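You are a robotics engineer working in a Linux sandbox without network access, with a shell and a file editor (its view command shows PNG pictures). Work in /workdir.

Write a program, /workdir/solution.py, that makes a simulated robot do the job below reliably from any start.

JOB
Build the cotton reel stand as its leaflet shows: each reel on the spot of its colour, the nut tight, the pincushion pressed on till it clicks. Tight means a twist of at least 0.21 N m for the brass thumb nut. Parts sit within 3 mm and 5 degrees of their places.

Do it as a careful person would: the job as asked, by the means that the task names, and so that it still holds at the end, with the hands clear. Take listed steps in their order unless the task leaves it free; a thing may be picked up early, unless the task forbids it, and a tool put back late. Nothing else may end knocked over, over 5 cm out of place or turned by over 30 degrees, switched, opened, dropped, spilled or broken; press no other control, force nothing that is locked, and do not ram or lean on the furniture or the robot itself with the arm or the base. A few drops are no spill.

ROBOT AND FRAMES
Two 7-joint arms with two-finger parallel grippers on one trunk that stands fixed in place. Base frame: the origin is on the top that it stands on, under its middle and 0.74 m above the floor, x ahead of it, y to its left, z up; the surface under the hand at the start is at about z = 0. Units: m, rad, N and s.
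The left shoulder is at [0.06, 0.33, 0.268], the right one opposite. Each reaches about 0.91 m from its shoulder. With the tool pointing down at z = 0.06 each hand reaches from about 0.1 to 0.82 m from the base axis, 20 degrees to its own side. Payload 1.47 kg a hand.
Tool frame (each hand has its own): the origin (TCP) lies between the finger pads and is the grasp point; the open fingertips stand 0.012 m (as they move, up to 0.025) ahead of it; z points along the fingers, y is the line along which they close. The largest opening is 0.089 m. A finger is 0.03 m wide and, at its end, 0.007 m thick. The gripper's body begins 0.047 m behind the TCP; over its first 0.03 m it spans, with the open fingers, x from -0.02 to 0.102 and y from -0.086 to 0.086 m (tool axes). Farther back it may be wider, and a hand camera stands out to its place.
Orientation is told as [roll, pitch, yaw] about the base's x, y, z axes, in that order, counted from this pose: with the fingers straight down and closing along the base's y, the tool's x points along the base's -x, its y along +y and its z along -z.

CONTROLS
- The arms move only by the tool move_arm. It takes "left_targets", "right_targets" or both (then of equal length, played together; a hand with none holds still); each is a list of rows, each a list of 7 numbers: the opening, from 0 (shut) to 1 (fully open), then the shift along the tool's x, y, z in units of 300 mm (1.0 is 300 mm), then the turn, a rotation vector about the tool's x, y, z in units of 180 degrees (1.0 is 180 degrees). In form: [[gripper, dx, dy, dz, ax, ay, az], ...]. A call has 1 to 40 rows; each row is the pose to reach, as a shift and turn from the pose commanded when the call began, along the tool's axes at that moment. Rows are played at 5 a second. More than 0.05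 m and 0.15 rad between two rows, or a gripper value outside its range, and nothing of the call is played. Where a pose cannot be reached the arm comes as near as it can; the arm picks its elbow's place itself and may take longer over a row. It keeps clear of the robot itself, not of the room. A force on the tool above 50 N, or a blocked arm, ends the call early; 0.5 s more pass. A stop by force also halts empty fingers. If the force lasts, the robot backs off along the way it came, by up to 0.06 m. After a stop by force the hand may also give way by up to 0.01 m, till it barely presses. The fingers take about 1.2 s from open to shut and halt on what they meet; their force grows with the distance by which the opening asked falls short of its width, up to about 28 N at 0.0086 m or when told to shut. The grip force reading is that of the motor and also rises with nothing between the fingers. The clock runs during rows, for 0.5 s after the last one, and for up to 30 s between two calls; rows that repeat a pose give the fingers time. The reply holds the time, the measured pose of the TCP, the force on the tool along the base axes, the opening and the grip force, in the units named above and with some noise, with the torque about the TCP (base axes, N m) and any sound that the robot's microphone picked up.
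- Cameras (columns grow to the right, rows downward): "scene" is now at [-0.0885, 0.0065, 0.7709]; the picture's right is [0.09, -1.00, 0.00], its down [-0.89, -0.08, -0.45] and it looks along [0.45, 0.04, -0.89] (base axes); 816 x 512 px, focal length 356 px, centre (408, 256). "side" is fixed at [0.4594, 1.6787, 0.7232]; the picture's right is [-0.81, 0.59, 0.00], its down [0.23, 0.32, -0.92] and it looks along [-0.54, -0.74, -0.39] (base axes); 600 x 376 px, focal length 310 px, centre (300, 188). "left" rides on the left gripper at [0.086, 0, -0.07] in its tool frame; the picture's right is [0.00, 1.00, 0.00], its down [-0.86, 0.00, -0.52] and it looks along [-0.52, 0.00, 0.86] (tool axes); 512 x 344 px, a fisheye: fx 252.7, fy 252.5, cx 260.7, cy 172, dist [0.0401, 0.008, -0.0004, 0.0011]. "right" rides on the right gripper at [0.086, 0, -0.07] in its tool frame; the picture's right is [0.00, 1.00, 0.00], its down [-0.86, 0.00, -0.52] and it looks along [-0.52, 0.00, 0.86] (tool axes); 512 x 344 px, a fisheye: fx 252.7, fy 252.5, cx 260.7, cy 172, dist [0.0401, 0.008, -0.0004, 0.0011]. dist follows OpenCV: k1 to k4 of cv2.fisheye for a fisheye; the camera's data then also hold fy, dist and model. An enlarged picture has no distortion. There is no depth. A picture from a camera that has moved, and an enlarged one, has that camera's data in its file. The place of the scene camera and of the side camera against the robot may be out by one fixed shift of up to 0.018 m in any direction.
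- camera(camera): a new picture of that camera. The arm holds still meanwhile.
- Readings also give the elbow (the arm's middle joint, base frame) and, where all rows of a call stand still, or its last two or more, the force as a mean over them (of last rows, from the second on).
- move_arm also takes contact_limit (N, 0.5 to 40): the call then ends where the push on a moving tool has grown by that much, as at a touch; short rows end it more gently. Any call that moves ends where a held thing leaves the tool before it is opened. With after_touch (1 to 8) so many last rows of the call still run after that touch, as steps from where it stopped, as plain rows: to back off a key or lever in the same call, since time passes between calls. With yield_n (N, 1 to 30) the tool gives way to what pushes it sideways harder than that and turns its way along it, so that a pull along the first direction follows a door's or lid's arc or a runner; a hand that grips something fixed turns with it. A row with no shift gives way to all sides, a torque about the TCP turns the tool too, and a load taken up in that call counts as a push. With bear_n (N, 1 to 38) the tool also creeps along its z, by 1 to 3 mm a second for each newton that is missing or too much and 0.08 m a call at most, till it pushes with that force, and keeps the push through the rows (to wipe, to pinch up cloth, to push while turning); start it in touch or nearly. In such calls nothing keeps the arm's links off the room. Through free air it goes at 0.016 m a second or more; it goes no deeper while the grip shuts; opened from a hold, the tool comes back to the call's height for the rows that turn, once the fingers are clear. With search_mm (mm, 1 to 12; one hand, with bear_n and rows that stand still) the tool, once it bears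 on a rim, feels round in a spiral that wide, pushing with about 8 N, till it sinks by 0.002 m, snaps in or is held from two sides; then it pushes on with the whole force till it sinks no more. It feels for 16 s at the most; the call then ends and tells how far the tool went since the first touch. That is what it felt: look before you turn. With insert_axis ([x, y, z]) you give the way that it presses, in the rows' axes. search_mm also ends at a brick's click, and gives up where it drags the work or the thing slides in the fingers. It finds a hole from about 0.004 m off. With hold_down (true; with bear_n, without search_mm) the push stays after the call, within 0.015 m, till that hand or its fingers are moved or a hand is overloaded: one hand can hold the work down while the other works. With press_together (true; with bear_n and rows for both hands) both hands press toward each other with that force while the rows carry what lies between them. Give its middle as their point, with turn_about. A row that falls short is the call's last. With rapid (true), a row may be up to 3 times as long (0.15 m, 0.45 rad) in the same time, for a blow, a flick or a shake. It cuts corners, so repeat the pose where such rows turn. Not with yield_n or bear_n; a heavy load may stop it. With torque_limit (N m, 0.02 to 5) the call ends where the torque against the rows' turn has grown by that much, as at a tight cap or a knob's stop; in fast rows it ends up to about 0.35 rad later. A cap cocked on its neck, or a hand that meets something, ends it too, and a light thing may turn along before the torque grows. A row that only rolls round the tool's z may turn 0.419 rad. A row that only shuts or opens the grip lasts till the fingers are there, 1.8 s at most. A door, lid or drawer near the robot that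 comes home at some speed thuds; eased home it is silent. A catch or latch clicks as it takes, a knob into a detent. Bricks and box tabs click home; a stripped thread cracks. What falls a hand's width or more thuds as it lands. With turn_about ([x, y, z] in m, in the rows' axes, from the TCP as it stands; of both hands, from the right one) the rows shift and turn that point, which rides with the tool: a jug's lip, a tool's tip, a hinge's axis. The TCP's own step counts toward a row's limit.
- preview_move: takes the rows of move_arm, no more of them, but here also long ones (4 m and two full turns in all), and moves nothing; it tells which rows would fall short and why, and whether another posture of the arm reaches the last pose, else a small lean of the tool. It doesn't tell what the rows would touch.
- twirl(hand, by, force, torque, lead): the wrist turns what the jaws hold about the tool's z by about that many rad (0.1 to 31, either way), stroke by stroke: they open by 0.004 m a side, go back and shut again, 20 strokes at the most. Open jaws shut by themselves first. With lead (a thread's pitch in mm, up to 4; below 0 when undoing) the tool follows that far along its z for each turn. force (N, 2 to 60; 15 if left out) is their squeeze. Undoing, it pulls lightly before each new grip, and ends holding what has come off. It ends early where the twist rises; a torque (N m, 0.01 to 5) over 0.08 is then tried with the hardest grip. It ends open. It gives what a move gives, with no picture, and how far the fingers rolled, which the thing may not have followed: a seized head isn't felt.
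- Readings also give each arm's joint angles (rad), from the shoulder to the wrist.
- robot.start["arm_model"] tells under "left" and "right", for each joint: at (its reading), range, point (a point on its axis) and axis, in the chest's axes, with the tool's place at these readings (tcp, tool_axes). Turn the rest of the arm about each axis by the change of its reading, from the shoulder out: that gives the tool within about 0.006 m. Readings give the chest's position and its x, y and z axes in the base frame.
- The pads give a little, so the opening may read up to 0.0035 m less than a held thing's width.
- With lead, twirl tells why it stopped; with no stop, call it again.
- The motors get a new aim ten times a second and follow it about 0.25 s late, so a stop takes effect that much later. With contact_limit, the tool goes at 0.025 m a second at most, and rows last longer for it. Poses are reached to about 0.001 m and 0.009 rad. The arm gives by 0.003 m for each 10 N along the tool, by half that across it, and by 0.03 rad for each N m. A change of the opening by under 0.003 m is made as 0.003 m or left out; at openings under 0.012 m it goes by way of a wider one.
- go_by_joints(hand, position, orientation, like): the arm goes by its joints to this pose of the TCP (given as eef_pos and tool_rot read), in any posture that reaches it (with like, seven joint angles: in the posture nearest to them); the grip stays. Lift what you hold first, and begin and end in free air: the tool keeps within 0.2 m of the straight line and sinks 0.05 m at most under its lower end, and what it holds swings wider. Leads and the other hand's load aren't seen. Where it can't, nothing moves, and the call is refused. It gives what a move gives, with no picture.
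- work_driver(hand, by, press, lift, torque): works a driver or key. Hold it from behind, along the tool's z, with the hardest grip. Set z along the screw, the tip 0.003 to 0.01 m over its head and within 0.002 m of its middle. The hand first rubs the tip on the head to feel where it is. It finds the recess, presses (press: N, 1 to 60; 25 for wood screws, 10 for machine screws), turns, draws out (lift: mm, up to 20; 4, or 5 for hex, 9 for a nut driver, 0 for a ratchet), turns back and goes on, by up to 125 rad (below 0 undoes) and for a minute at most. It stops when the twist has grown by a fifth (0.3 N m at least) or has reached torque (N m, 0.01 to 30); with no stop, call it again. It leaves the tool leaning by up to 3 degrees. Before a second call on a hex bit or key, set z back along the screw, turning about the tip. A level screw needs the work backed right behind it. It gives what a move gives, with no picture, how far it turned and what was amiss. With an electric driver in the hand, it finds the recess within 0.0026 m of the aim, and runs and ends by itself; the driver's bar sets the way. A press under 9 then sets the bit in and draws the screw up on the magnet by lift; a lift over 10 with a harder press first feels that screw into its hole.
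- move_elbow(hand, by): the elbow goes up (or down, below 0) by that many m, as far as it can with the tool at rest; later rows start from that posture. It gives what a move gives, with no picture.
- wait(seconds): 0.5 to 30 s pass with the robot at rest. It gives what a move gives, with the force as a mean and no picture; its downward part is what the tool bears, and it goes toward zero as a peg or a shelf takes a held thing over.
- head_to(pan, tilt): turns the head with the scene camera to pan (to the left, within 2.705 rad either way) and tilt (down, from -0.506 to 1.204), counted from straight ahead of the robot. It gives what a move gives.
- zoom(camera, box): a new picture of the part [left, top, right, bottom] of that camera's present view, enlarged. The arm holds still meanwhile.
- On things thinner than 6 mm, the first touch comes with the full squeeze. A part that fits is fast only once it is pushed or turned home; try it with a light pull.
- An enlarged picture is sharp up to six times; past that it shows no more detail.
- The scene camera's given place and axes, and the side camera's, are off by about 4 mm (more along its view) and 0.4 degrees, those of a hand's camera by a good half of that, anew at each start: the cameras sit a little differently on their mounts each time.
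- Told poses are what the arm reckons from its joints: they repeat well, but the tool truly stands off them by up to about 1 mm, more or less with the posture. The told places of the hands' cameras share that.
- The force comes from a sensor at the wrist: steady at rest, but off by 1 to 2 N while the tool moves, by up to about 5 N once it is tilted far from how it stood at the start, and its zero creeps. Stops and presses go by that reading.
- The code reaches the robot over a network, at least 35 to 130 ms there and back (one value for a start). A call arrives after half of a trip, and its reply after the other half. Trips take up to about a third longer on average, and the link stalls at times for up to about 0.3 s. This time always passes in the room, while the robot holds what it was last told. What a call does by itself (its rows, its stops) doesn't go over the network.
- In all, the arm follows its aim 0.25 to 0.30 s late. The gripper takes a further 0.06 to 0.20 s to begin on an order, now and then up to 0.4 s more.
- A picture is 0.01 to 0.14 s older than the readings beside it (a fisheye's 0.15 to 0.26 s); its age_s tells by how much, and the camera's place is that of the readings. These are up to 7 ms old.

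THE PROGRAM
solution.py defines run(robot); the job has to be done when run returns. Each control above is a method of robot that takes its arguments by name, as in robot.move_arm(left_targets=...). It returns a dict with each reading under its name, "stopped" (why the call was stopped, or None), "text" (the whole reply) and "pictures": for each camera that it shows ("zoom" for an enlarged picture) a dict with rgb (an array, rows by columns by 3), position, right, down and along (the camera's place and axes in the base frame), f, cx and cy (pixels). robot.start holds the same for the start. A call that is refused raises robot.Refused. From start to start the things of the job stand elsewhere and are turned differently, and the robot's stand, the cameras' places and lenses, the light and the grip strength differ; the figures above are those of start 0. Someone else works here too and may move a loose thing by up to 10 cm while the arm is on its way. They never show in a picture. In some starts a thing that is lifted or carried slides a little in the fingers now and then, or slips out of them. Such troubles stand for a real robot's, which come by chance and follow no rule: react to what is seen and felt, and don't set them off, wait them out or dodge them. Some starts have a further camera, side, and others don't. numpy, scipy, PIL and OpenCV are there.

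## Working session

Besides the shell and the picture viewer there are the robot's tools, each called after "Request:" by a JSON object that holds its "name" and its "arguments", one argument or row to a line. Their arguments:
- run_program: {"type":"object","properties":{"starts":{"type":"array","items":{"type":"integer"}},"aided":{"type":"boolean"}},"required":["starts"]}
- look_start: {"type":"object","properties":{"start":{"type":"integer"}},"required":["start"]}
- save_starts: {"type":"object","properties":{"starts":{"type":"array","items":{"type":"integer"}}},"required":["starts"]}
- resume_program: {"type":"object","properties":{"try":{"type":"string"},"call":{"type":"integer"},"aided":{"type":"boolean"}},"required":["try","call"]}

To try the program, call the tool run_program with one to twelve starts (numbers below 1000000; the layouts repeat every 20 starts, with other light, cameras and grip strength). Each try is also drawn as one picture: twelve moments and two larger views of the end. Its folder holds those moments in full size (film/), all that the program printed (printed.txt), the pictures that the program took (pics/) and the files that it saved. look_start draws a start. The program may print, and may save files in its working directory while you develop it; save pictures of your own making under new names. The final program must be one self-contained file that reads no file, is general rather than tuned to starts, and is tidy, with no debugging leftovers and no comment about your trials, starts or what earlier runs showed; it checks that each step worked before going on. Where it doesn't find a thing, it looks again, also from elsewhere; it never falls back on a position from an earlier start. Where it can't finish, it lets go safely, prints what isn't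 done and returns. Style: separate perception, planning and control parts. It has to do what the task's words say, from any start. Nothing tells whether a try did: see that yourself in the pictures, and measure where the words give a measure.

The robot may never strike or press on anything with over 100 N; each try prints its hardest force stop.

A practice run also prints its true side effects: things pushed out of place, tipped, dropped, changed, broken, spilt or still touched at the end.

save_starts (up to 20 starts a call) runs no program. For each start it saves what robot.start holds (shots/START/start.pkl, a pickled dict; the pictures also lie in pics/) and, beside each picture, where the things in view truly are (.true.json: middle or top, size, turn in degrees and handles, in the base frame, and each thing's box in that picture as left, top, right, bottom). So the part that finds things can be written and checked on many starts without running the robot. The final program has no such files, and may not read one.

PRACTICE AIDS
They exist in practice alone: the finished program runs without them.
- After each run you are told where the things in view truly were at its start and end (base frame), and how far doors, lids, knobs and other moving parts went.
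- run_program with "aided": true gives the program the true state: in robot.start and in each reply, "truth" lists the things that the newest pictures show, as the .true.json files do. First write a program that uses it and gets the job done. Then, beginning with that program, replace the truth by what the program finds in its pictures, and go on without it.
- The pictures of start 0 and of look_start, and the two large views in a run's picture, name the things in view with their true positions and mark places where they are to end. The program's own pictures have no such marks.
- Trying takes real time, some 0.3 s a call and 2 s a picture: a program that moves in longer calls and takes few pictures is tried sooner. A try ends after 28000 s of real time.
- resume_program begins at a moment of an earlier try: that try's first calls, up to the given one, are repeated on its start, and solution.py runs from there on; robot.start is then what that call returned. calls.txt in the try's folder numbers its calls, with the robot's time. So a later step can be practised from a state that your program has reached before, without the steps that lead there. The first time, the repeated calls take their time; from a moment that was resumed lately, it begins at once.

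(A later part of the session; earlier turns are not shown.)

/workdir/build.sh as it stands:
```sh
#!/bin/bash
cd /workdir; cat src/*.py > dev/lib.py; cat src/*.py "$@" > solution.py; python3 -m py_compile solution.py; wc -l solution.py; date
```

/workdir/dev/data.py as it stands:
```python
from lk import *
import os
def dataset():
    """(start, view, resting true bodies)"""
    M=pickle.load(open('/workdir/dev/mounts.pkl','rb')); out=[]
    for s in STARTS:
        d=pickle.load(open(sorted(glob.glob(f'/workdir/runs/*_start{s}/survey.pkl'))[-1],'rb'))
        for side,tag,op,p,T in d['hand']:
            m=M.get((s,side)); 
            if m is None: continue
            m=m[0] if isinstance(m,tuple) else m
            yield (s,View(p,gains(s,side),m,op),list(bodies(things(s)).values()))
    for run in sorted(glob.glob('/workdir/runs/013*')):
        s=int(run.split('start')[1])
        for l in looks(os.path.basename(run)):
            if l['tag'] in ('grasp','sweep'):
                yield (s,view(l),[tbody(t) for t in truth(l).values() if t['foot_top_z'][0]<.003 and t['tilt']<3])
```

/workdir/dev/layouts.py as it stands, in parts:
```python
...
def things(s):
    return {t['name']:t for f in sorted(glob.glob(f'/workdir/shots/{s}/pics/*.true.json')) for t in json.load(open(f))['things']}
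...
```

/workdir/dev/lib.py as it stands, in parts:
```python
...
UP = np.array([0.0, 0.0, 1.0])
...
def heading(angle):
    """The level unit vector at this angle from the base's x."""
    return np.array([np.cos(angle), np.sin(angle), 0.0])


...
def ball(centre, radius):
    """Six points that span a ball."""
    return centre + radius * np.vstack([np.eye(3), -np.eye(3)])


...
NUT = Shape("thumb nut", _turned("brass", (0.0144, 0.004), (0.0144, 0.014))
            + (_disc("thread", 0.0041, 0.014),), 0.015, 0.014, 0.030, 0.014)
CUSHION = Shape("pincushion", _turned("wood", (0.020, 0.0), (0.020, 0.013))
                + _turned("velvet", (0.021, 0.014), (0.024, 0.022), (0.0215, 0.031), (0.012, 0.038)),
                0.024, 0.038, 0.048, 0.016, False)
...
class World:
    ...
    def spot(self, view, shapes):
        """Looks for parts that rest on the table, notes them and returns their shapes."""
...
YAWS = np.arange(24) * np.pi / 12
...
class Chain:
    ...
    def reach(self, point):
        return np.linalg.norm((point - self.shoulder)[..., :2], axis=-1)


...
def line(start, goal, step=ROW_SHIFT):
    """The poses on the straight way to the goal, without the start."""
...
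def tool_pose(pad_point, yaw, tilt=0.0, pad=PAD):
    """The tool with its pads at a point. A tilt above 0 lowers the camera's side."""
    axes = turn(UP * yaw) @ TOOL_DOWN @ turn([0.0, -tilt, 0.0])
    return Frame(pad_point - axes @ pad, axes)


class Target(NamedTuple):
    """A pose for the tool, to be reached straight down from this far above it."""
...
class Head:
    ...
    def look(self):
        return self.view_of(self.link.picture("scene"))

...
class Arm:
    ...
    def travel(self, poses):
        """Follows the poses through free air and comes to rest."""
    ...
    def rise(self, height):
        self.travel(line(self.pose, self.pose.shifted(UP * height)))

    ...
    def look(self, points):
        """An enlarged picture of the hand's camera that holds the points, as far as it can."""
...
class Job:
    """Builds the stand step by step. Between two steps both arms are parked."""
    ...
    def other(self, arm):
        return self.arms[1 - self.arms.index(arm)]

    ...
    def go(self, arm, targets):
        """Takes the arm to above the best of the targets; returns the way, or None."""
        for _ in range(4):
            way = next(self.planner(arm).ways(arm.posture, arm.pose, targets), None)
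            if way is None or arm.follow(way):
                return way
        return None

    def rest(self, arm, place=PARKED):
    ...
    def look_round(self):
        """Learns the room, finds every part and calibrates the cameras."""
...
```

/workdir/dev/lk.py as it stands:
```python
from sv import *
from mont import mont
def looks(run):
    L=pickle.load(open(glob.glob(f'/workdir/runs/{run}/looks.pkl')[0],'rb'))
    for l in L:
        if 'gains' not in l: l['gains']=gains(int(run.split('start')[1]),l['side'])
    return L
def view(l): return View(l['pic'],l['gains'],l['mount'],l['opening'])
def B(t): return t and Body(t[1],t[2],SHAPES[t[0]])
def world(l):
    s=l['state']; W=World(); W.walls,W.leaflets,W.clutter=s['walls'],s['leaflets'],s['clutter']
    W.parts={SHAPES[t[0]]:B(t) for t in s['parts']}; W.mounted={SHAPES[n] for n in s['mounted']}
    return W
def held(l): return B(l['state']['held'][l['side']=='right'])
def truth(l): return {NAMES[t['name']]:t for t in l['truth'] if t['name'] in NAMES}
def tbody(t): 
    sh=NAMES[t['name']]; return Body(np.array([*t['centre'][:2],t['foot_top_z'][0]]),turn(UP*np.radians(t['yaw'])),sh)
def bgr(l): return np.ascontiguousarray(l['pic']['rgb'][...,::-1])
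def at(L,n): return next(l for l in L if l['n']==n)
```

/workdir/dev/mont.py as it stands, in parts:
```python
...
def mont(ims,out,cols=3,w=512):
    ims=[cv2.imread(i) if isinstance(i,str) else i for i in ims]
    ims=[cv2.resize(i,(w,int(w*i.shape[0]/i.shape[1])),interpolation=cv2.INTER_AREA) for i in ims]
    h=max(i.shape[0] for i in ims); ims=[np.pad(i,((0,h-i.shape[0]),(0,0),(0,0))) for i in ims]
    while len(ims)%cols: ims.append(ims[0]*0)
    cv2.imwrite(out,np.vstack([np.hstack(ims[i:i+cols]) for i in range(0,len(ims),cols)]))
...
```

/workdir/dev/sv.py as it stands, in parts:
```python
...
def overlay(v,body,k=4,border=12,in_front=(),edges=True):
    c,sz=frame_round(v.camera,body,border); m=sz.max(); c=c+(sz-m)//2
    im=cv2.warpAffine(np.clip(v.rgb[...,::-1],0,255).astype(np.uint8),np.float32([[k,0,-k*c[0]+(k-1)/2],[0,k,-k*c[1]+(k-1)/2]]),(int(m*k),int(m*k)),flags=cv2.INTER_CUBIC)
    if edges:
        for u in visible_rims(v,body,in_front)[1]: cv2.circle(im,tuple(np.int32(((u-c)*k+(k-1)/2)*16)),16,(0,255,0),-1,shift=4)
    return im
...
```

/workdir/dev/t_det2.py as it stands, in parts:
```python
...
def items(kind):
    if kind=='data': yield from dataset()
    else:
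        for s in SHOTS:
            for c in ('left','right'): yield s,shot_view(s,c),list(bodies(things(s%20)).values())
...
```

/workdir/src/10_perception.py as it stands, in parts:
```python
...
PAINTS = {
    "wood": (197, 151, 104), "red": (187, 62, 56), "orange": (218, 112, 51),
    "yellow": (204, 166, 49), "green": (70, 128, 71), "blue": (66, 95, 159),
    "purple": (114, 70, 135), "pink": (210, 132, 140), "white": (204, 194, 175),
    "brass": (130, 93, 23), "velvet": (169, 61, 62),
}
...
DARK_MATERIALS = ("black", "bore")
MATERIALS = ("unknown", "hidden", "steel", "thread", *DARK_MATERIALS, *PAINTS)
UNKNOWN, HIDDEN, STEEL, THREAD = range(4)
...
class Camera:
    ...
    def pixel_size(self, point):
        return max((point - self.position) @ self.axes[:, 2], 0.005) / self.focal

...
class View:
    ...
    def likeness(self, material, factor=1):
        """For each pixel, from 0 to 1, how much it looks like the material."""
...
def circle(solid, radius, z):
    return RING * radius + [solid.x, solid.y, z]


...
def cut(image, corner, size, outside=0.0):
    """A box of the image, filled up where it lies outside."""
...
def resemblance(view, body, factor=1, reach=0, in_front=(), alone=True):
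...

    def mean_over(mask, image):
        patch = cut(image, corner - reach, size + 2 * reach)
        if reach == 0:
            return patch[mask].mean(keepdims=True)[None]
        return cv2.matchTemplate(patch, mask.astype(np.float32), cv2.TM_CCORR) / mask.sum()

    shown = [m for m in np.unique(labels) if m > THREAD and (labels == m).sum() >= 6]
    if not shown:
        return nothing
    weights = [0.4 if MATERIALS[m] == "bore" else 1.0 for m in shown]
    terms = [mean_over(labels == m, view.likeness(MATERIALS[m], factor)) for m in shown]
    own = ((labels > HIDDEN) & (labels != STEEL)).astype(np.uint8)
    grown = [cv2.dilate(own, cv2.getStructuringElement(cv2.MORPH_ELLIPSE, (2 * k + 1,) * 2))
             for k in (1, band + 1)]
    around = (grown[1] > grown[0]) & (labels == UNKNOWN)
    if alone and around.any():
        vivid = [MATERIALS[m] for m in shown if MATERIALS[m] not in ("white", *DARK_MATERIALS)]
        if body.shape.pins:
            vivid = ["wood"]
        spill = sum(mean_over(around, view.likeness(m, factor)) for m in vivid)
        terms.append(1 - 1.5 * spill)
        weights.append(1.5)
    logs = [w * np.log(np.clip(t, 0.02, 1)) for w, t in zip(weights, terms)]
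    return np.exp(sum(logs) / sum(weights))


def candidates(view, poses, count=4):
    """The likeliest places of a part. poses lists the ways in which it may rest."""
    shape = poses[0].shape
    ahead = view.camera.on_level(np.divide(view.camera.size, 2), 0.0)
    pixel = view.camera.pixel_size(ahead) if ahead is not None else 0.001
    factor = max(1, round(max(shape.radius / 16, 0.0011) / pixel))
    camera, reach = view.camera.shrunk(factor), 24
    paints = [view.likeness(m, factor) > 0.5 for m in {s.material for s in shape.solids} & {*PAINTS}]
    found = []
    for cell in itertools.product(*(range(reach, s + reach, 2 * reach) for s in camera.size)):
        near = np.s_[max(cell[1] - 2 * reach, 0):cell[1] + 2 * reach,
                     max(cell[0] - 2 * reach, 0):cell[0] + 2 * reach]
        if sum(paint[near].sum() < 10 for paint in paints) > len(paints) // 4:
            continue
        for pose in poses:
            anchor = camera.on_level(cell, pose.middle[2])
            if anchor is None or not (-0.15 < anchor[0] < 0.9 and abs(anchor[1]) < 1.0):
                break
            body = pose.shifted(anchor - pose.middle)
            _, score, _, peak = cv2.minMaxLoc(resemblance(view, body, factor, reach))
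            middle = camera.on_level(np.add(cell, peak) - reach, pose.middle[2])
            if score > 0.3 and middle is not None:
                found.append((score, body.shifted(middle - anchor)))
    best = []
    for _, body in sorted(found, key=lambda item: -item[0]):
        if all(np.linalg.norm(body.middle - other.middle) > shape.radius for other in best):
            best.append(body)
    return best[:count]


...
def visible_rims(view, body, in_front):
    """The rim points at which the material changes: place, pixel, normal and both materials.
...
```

View /tmp/m_shots.png

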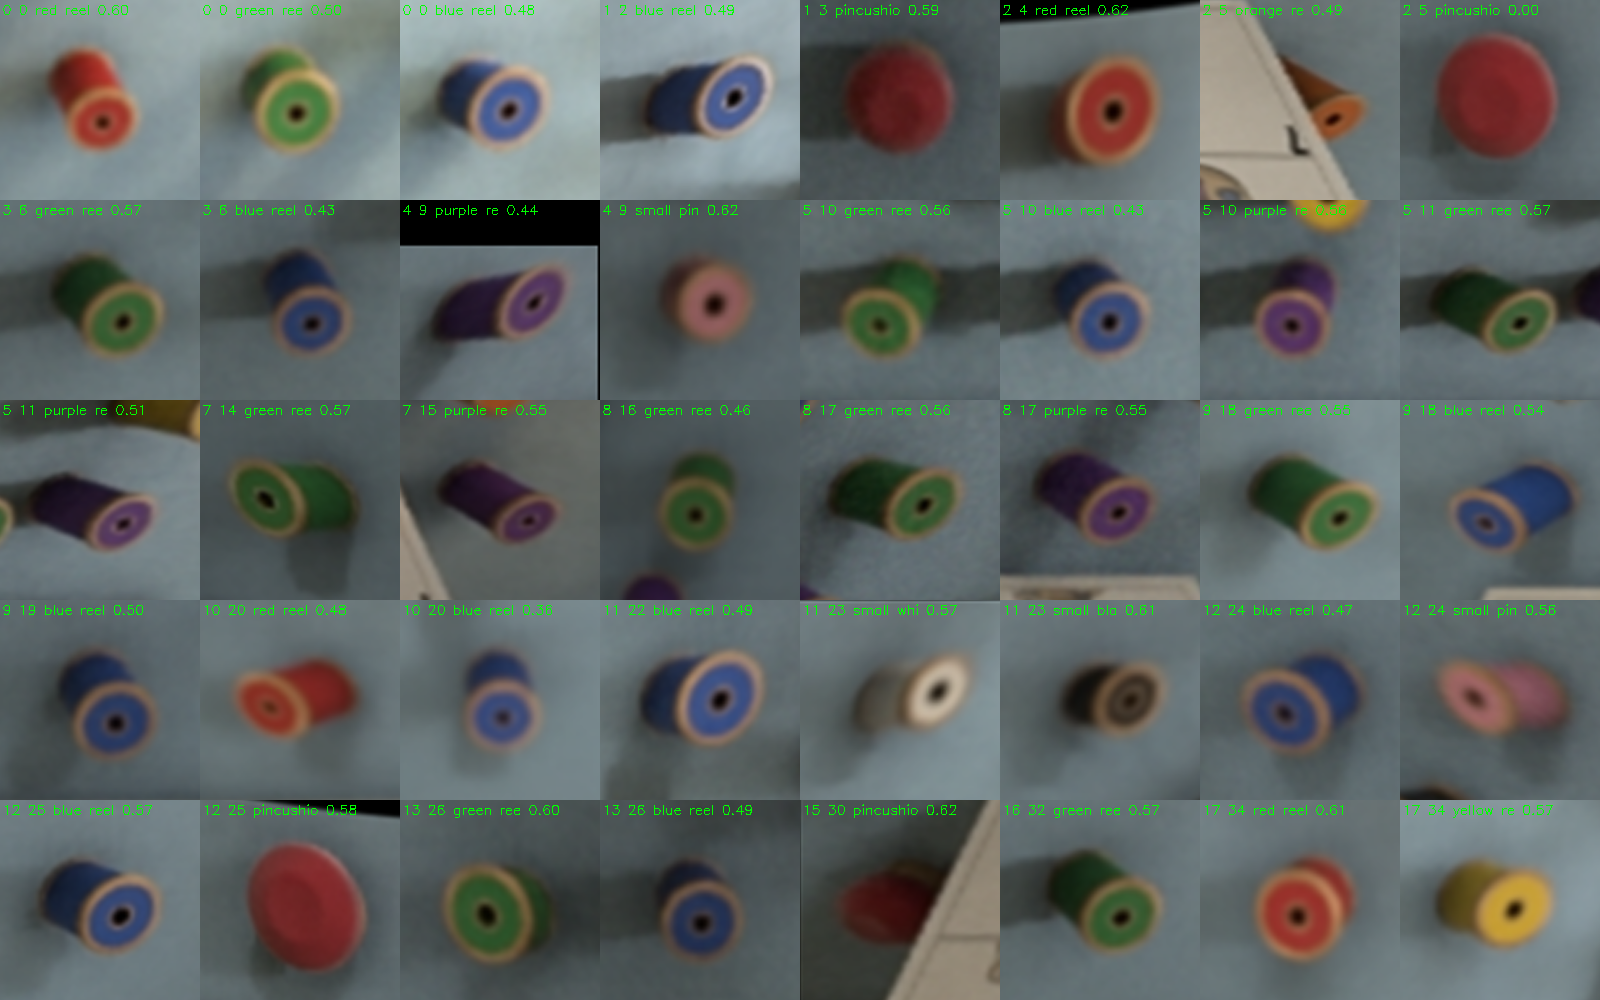

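View /tmp/m_data.png

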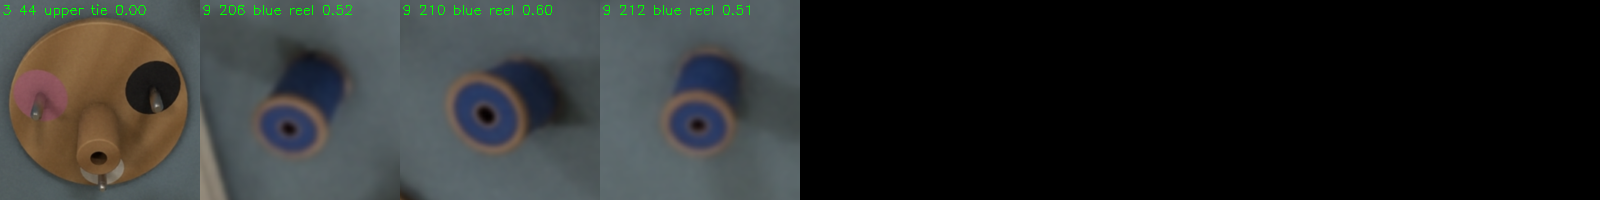

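```bash
cd /workdir && python - <<'EOF'
p='src/10_perception.py'; s=open(p).read()
old=s[s.index('    def mean_over(mask, image):'):s.index('    own = ((labels > HIDDEN)')]
new='''    def mean_over(mask, material):
        mask = np.float32(mask / mask.sum())
        patch = cut(view.likeness(material, factor), corner - reach, size + 2 * reach)
        if reach == 0:
            return (patch * mask).sum(keepdims=True)
        return cv2.matchTemplate(patch, mask, cv2.TM_CCORR)

    depths = {MATERIALS[m]: np.minimum(cv2.distanceTransform(np.uint8(labels == m), cv2.DIST_L2, 3), 4)
              for m in np.unique(labels) if m > THREAD and (labels == m).sum() >= 6}
    if not depths:
        return nothing
    terms = [mean_over(depth ** 2, material) for material, depth in depths.items()]
    weights = [(0.4 if material == "bore" else 1.0) * min(1.0, depth[depth > 0].mean() / 2.5) ** 2
               for material, depth in depths.items()]
    weights = list(np.divide(weights, max(weights)))
'''
s=s.replace(old,new)
s=s.replace('''        vivid = [MATERIALS[m] for m in shown if MATERIALS[m] not in ("white", *DARK_MATERIALS)]''','''        vivid = [material for material in depths if material not in ("white", *DARK_MATERIALS)]''')
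s=s.replace("mean_over(around, view.likeness(m, factor)) for m in vivid","mean_over(around, material) for material in vivid")
s=s.replace('''    paints = [view.likeness(m, factor) > 0.5 for m in {s.material for s in shape.solids} & {*PAINTS}]
''','''    telling = {solid.material for solid in shape.solids} & {*PAINTS} - {"wood"} or {"wood"}
    paints = [view.likeness(material, factor) > 0.5 for material in telling]
''')
s=s.replace("> len(paints) // 4:","> len(paints) // 2:")
open(p,'w').write(s)
EOF
./build.sh dev/log.py; cd dev; export OMP_NUM_THREADS=1; (timeout 550 python t_det2.py data 2 > /tmp/d1.txt 2>&1 &  timeout 550 python t_det2.py shots 1 > /tmp/d2.txt 2>&1; wait); cat /tmp/d1.txt /tmp/d2.txt
```

```text
2044 solution.py
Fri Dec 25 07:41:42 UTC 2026
column             5 [0.95 0.95 0.97 0.97] false [0.62 0.63 0.63]
red reel           5 [0.86 0.86 0.88 0.88] false [0.45 0.45 0.6 ]
orange reel        2 [0.9  0.9  0.91 0.92] false [0.42 0.42 0.51]
yellow reel        4 [0.88 0.88 0.89 0.92] false [0.48 0.54 0.56]
green reel         5 [0.83 0.84 0.88 0.91] false [0.33 0.36 0.37]
blue reel          8 [0.62 0.63 0.68 0.8 ] false [0.42 0.46 0.51]
purple reel        5 [0.81 0.82 0.85 0.88] false [0.42 0.44 0.54]
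upper tier         11 [0.   0.46 0.94 0.96] false [0.53 0.54 0.65]
small white reel   11 [0.73 0.76 0.86 0.88] false [0.62 0.65 0.68]
small black reel   8 [0.8  0.84 0.92 0.94] false [0.67 0.7  0.7 ]
small pink reel    14 [0.67 0.69 0.74 0.79] false [0.59 0.6  0.61]
thumb nut          12 [0.87 0.88 0.9  0.91] false [0.73 0.73 0.77]
pincushion         9 [0.72 0.72 0.73 0.79] false [0.49 0.49 0.52]
column             32 [0.73 0.8  0.83 0.87] false [0.71 0.72 0.74]
red reel           20 [0.58 0.62 0.7  0.73] false [0.51 0.54 0.6 ]
orange reel        33 [0.   0.69 0.75 0.77] false [0.44 0.46 0.47]
yellow reel        22 [0.66 0.69 0.72 0.76] false [0.61 0.66 0.67]
green reel         33 [0.52 0.57 0.61 0.66] false [0.33 0.34 0.35]
blue reel          32 [0.47 0.49 0.54 0.58] false [0.32 0.36 0.36]
purple reel        23 [0.53 0.55 0.61 0.64] false [0.35 0.35 0.39]
upper tier         24 [0.86 0.86 0.91 0.94] false [0.56 0.58 0.59]
small white reel   21 [0.63 0.73 0.77 0.78] false [0.67 0.67 0.69]
small black reel   29 [0.63 0.67 0.71 0.76] false [0.7  0.7  0.73]
small pink reel    22 [0.46 0.64 0.68 0.72] false [0.53 0.55 0.56]
thumb nut          24 [0.75 0.76 0.84 0.87] false [0.83 0.85 0.86]
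pincushion         25 [0.65 0.7  0.74 0.81] false [0.58 0.63 0.63]
```

```bash
cd /workdir/dev; cat > /tmp/v.py <<'EOF'
import sys; sys.path.insert(0,'/workdir/dev')
from data import *
L=looks('013_start13')
print([(l['n'],l['tag'][:6]) for l in L if l['n']>360])
ims=[]
for l in L:
    if l['n']>=420 and len(ims)<4:
        v=view(l); T=truth(l)
        if CUSHION in T:
            b=tbody(T[CUSHION]); ims.append(cv2.resize(overlay(v,b,4,20),(600,600))); ims.append(cv2.resize(overlay(v,b,4,20,edges=False),(600,600)))
            print(l['n'],T[CUSHION])
mont(ims[:4],'/tmp/m.png',2,700)
EOF
python /tmp/v.py
```

```text
[(365, 'inspec'), (375, 'tighte'), (384, 'tighte'), (394, 'tighte'), (399, 'tighte'), (409, 'tighte'), (414, 'tighte'), (421, 'grasp'), (424, 'measur'), (431, 'grasp'), (434, 'measur'), (441, 'grasp'), (444, 'measur'), (451, 'grasp'), (454, 'measur'), (461, 'grasp'), (464, 'measur'), (471, 'grasp'), (474, 'measur'), (481, 'grasp'), (484, 'measur')]
421 {'name': 'pincushion', 'centre': [0.537, -0.27, 0.019], 'size': [0.048, 0.048, 0.038], 'yaw': -58.0, 'tilt': 0, 'foot_top_z': [0.0, 0.038]}
424 {'name': 'pincushion', 'centre': [0.537, -0.27, 0.019], 'size': [0.048, 0.048, 0.038], 'yaw': -58.0, 'tilt': 0, 'foot_top_z': [0.0, 0.038]}
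```

View /tmp/m.png

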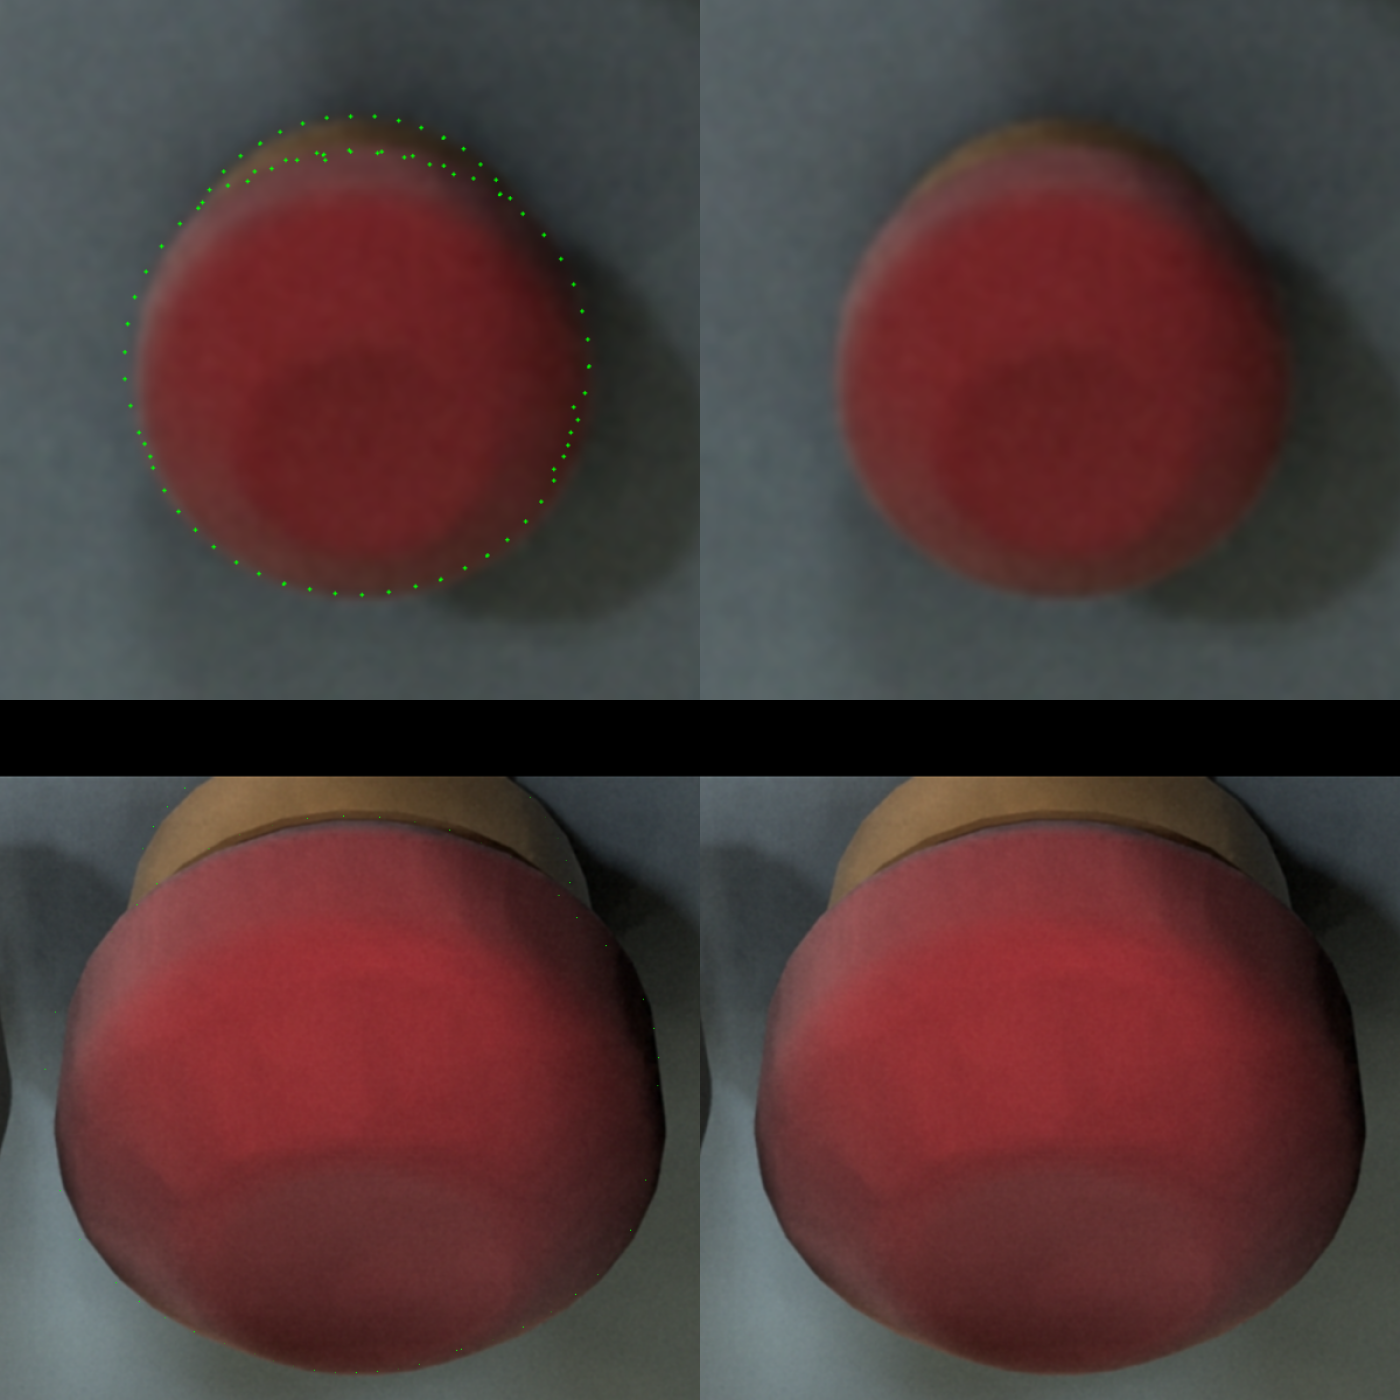

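```bash
cd /workdir/dev; cat > /tmp/v.py <<'EOF'
import sys; sys.path.insert(0,'/workdir/dev')
from data import *
L=looks('013_start13')
l=at(L,424); v=view(l); b=tbody(truth(l)[CUSHION])
print(v.rgb.shape, v.camera.focal, v.camera.position-b.origin, v.camera.pixel_size(b.middle))
a=cv2.resize(bgr(l),(800,800))
red=np.clip((v.log[...,0]-v.log[...,1]+.15)*300,0,255).astype(np.uint8)
mont([a,cv2.resize(cv2.cvtColor(red,cv2.COLOR_GRAY2BGR),(800,800))],'/tmp/m.png',2,800)
EOF
python /tmp/v.py; ls ../runs/003_start0 ../runs/008_start0; ls ../runs/003_start0/pics | wc -l;  ls ../runs/008_start0/pics
```

```text
(512, 512, 3) 955.0 [-0.0224  0.0825  0.1016] 0.00012045081883150468
../runs/003_start0:
calls.txt
film
film.png
log.pkl
pics
printed.txt
solution.py

../runs/008_start0:
calls.txt
film
film.png
log.pkl
pics
printed.txt
solution.py
48
120_zoom.json
120_zoom.png
123_zoom.json
123_zoom.png
126_zoom.json
126_zoom.png
129_zoom.json
129_zoom.png
133_zoom.json
133_zoom.png
135_zoom.json
135_zoom.png
138_zoom.json
138_zoom.png
140_zoom.json
140_zoom.png
142_zoom.json
142_zoom.png
144_zoom.json
144_zoom.png
147_zoom.json
147_zoom.png
```

View /tmp/m.png

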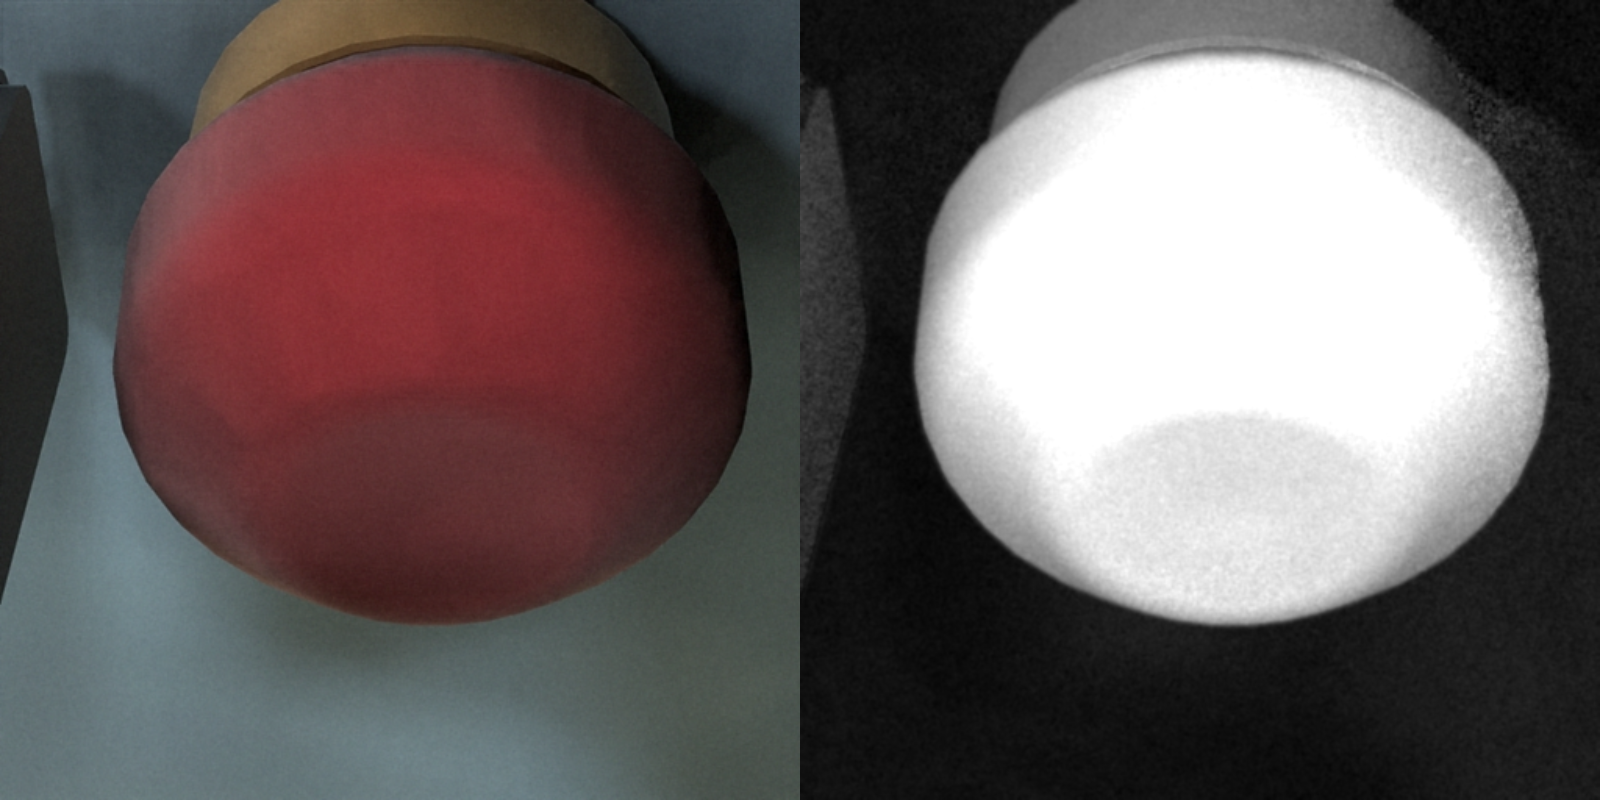

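```bash
cd /workdir/dev; cat > /tmp/v.py <<'EOF'
import sys; sys.path.insert(0,'/workdir/dev')
from data import *
ims=[]
for f in sorted(glob.glob('../runs/008_start0/pics/*.png'))+sorted(glob.glob('../runs/003_start0/pics/*.png')):
    im=cv2.imread(f); im=cv2.resize(im,(256,int(256*im.shape[0]/im.shape[1]))); cv2.putText(im,f[8:11]+' '+f[-12:-4],(2,14),0,.5,(0,255,0)); ims.append(im)
mont(ims,'/tmp/m.png',7,220)
EOF
python /tmp/v.py; cat ../runs/008_start0/pics/120_zoom.json
```

```text
{"position": [0.3903, 0.0673, 0.2447], "right": [0.6741, -0.7387, 0.0036], "down": [-0.6373, -0.5791, 0.5083], "along": [-0.3734, -0.3449, -0.8611], "f": 336.3, "cx": 257.4, "cy": 238.8, "age_s": 0.22}
```

View /tmp/m.png

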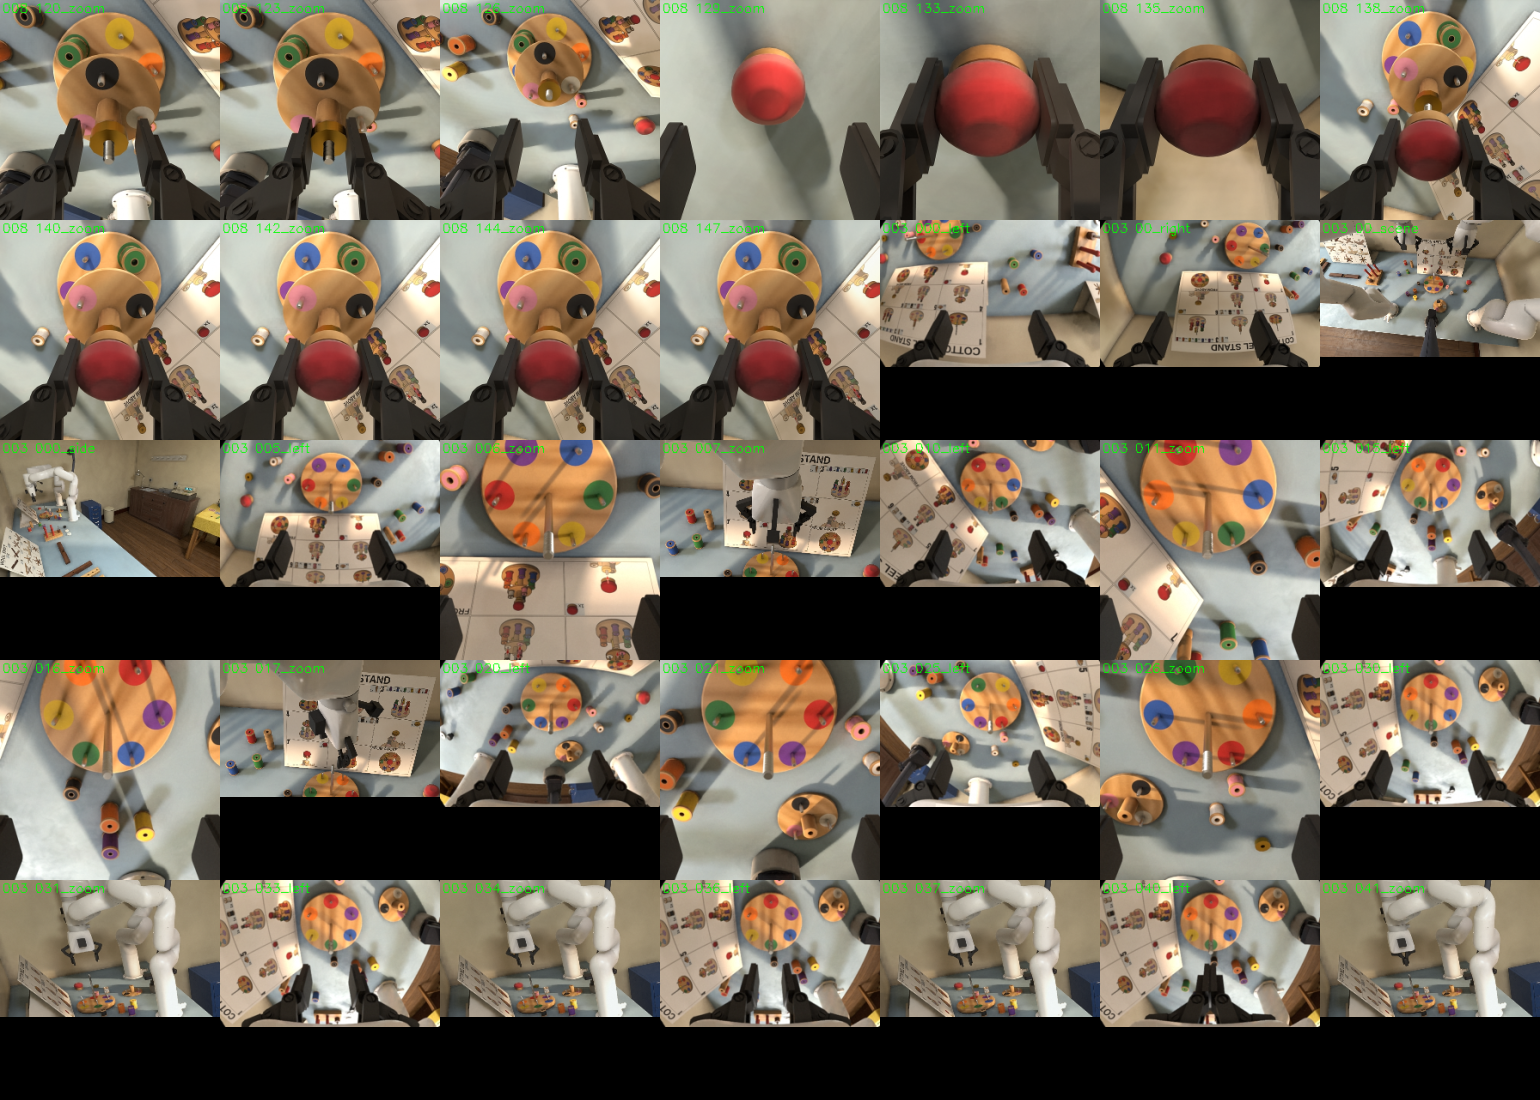

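```bash
cd /workdir; cat > dev/profile_run.py <<'EOF'

def _build(self):
    self.look_round()
    for shape in (CUSHION, NUT):
        body = self.world.parts[shape]
        arm = min(self.arms, key=lambda a: abs(a.chain.reach(body.origin) - .4))
        self.rest(self.other(arm))
        for tilt, h, back in ((0, .1, 0), (0, .05, 0), (.6, .06, .0), (.9, .075, .0)):
            for part in (YAWS[:12], YAWS[12:]):
                T = [Target(tool_pose(body.origin + UP * (h + shape.height * (tilt == 0)) + back * heading(y), y, tilt), 0, .05) for y in part]
                way = self.go(arm, T)
                if not way: continue
                arm.travel(line(arm.pose, way.target))
                if tilt == 0: self.world.spot(arm.look(ball(body.middle, .06)), [shape]); body = self.world.parts[shape]
                arm.look(ball(body.middle, 1.6 * shape.radius))
                arm.rise(.05)
        self.rest(arm)
Job.build = _build
EOF
cat dev/log.py dev/profile_run.py > /tmp/x.py; ./build.sh /tmp/x.py; python -c "
import sys; sys.path.insert(0,'dev')
from layouts import things
for s in range(20): T=things(s); print(s,T['pincushion']['centre'][:2],T['brass thumb nut']['centre'][:2],T['reel stand base']['centre'][:2])"
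```

```text
2062 solution.py
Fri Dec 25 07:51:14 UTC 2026
0 [0.372, -0.303] [0.287, -0.266] [0.328, 0.01]
1 [0.437, -0.403] [0.238, -0.031] [0.357, -0.184]
2 [0.42, -0.193] [0.468, -0.364] [0.353, 0.038]
3 [0.438, -0.383] [0.24, -0.433] [0.375, 0.004]
4 [0.466, -0.285] [0.228, -0.541] [0.418, -0.125]
5 [0.324, -0.284] [0.456, -0.1] [0.276, 0.058]
6 [0.231, -0.255] [0.433, 0.033] [0.193, 0.007]
7 [0.436, -0.292] [0.353, -0.281] [0.356, 0.057]
8 [0.125, -0.122] [0.411, -0.374] [0.337, -0.02]
9 [0.522, -0.305] [0.231, -0.065] [0.378, 0.06]
10 [0.475, -0.664] [0.246, -0.629] [0.288, -0.318]
11 [0.25, -0.441] [0.148, -0.473] [0.378, -0.107]
12 [0.342, -0.244] [0.403, -0.311] [0.224, 0.025]
13 [0.537, -0.27] [0.214, -0.125] [0.379, -0.034]
14 [0.407, -0.528] [0.184, -0.557] [0.248, -0.099]
15 [0.62, -0.247] [0.528, -0.216] [0.411, 0.018]
16 [0.308, -0.441] [0.145, -0.238] [0.414, -0.036]
17 [0.339, -0.111] [0.372, -0.288] [0.409, 0.051]
18 [0.429, -0.334] [0.213, -0.061] [0.352, 0.097]
19 [0.242, -0.379] [0.042, -0.224] [0.355, 0.011]
```

Request:
{"name": "run_program", "arguments": {
  "starts": [7,17],
  "aided": true
}}

```text
start 7: the program ran to its end; ended at 226 s after 153 calls; force stops 0; side effects: none; picture: runs/015_start7/film.png
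truly, at the start (base frame, m): reel stand base middle [0.356, 0.057, 0.09], turned -103.0 degrees; red cotton reel middle [0.097, 0.064, 0.023], turned 115.0 degrees; orange cotton reel middle [0.415, 0.239, 0.023], turned -166.0 degrees; yellow cotton reel middle [0.298, 0.243, 0.023], turned -108.0 degrees; green cotton reel middle [0.268, -0.087, 0.023], turned 82.0 degrees; blue cotton reel middle [0.213, 0.124, 0.023], turned -171.0 degrees; purple cotton reel middle [0.494, 0.29, 0.023], turned -47.0 degrees; small white cotton reel middle [0.13, -0.178, 0.016], turned 76.0 degrees; small black cotton reel middle [0.276, -0.194, 0.016], turned -176.0 degrees; small pink cotton reel middle [0.291, -0.311, 0.016], turned -61.0 degrees; turned column middle [0.368, 0.323, 0.04], turned 41.0 degrees; upper tier middle [0.381, -0.178, 0.022], turned 168.0 degrees; brass thumb nut middle [0.353, -0.281, 0.007], turned -72.0 degrees; pincushion middle [0.436, -0.292, 0.019], turned -89.0 degrees; reel stand leaflet middle [0.578, 0.026, 0.133], turned -91.0 degrees; red peg middle [0.351, 0.53, 0.065], turned 90.0 degrees
truly, at the end (base frame, m): reel stand base middle [0.356, 0.057, 0.09], turned -103.0 degrees; red cotton reel middle [0.097, 0.064, 0.023], turned 115.0 degrees; orange cotton reel middle [0.415, 0.239, 0.023], turned -166.0 degrees; yellow cotton reel middle [0.298, 0.243, 0.023], turned -108.0 degrees; green cotton reel middle [0.268, -0.087, 0.023], turned 82.0 degrees; blue cotton reel middle [0.213, 0.124, 0.023], turned -171.0 degrees; purple cotton reel middle [0.494, 0.29, 0.023], turned -47.0 degrees; small white cotton reel middle [0.13, -0.178, 0.016], turned 76.0 degrees; small black cotton reel middle [0.276, -0.194, 0.016], turned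 -176.0 degrees; small pink cotton reel middle [0.291, -0.311, 0.016], turned -61.0 degrees; turned column middle [0.368, 0.323, 0.04], turned 41.0 degrees; upper tier middle [0.381, -0.178, 0.022], turned 168.0 degrees; brass thumb nut middle [0.353, -0.281, 0.007], turned -72.0 degrees; pincushion middle [0.436, -0.292, 0.019], turned -89.0 degrees; red peg middle [0.351, 0.53, 0.065], turned 90.0 degrees; red peg middle [0.351, 0.59, 0.065], turned 90.0 degrees
The stand is built.

start 17: the program ran to its end; ended at 230 s after 158 calls; force stops 0; side effects: none; picture: runs/015_start17/film.png
truly, at the start (base frame, m): reel stand base middle [0.409, 0.051, 0.09], turned 94.0 degrees; red cotton reel middle [0.337, 0.214, 0.023], turned 128.0 degrees; orange cotton reel middle [0.597, 0.39, 0.023], turned -119.0 degrees; yellow cotton reel middle [0.325, 0.458, 0.023], turned -92.0 degrees; green cotton reel middle [0.417, 0.198, 0.023], turned 34.0 degrees; blue cotton reel middle [0.24, 0.159, 0.023], turned -6.0 degrees; purple cotton reel middle [0.46, 0.381, 0.023], turned -135.0 degrees; small white cotton reel middle [0.142, 0.072, 0.016], turned -17.0 degrees; small black cotton reel middle [0.241, -0.075, 0.016], turned 71.0 degrees; small pink cotton reel middle [0.256, 0.076, 0.016], turned 16.0 degrees; turned column middle [0.173, 0.133, 0.04], turned -162.0 degrees; upper tier middle [0.129, -0.155, 0.022], turned -126.0 degrees; brass thumb nut middle [0.372, -0.288, 0.007], turned -162.0 degrees; pincushion middle [0.339, -0.111, 0.019], turned -103.0 degrees; reel stand leaflet middle [0.627, 0.06, 0.133], turned -90.0 degrees; red peg middle [0.401, 0.58, 0.065], turned 90.0 degrees
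truly, at the end (base frame, m): reel stand base middle [0.409, 0.051, 0.09], turned 94.0 degrees; red cotton reel middle [0.337, 0.214, 0.023], turned 128.0 degrees; orange cotton reel middle [0.597, 0.39, 0.023], turned -119.0 degrees; yellow cotton reel middle [0.325, 0.458, 0.023], turned -92.0 degrees; green cotton reel middle [0.417, 0.198, 0.023], turned 34.0 degrees; blue cotton reel middle [0.24, 0.159, 0.023], turned -6.0 degrees; purple cotton reel middle [0.46, 0.381, 0.023], turned -135.0 degrees; small white cotton reel middle [0.142, 0.072, 0.016], turned -17.0 degrees; small black cotton reel middle [0.241, -0.075, 0.016], turned 71.0 degrees; small pink cotton reel middle [0.256, 0.076, 0.016], turned 16.0 degrees; turned column middle [0.173, 0.133, 0.04], turned -162.0 degrees; upper tier middle [0.129, -0.155, 0.022], turned -126.0 degrees; brass thumb nut middle [0.372, -0.288, 0.007], turned -162.0 degrees; pincushion middle [0.339, -0.111, 0.019], turned -103.0 degrees; red peg middle [0.401, 0.58, 0.065], turned 90.0 degrees
The stand is built.
```

```bash
cd /workdir/dev; cat > /tmp/v.py <<'EOF'
import sys; sys.path.insert(0,'/workdir/dev')
from data import *
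ims=[]
for run in ('015_start7','015_start17'):
    L=[l for l in looks(run) if l['tag']=='_build']
    print([(l['n'],l['side']) for l in L])
    for l in L:
        v=view(l); W=world(l)
        sh=min((CUSHION,NUT),key=lambda s:np.linalg.norm(W.parts[s].origin-v.tool.origin))
        if v.tool.axes[2,2]>-.95 and run=='015_start7':
            im=np.ascontiguousarray(cv2.resize(bgr(l),None,fx=1.5,fy=1.5))
            for u in visible_rims(v,W.parts[sh],())[1]: cv2.circle(im,tuple(np.int32((u*1.5+.25)*16)),24,(0,255,0),-1,shift=4)
            cv2.putText(im,str(l['n']),(2,24),0,.8,(0,255,0)); ims.append(im)
mont(ims[:8],'/tmp/m.png',4,480)
EOF
python /tmp/v.py; cat ../runs/015_start7/trace.txt
```

```text
[(63, 'right'), (64, 'right'), (69, 'right'), (70, 'right'), (75, 'right'), (76, 'right'), (81, 'right'), (82, 'right'), (87, 'right'), (92, 'right'), (97, 'right'), (102, 'right'), (110, 'right'), (111, 'right'), (116, 'right'), (117, 'right'), (122, 'right'), (123, 'right'), (128, 'right'), (129, 'right'), (134, 'right'), (139, 'right'), (144, 'right'), (149, 'right')]
[(64, 'right'), (65, 'right'), (71, 'right'), (72, 'right'), (77, 'right'), (78, 'right'), (83, 'right'), (84, 'right'), (90, 'right'), (95, 'right'), (100, 'right'), (105, 'right'), (116, 'right'), (117, 'right'), (122, 'right'), (123, 'right'), (128, 'right'), (129, 'right'), (134, 'right'), (135, 'right'), (140, 'right'), (145, 'right'), (150, 'right'), (155, 'right')]
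[ 29   61.3] calib 4 [1.3, 0.7, 2.6, 1.9, 0.4, 0.2] base [0.356  0.0566 0.    ] -102.7 miss 0.2
[ 53   92.1] calib 4 [1.3, -0.5, -1.6, -1.9, -1.2, 1.0] base [0.3553 0.0565 0.    ] -102.7 miss 0.1
[ 56  129.8] shift [-10.9, 5.0, -13.2] walls (0.7220000000000002, -0.6260000000000001)
[153  225.5] end cpu 77
```

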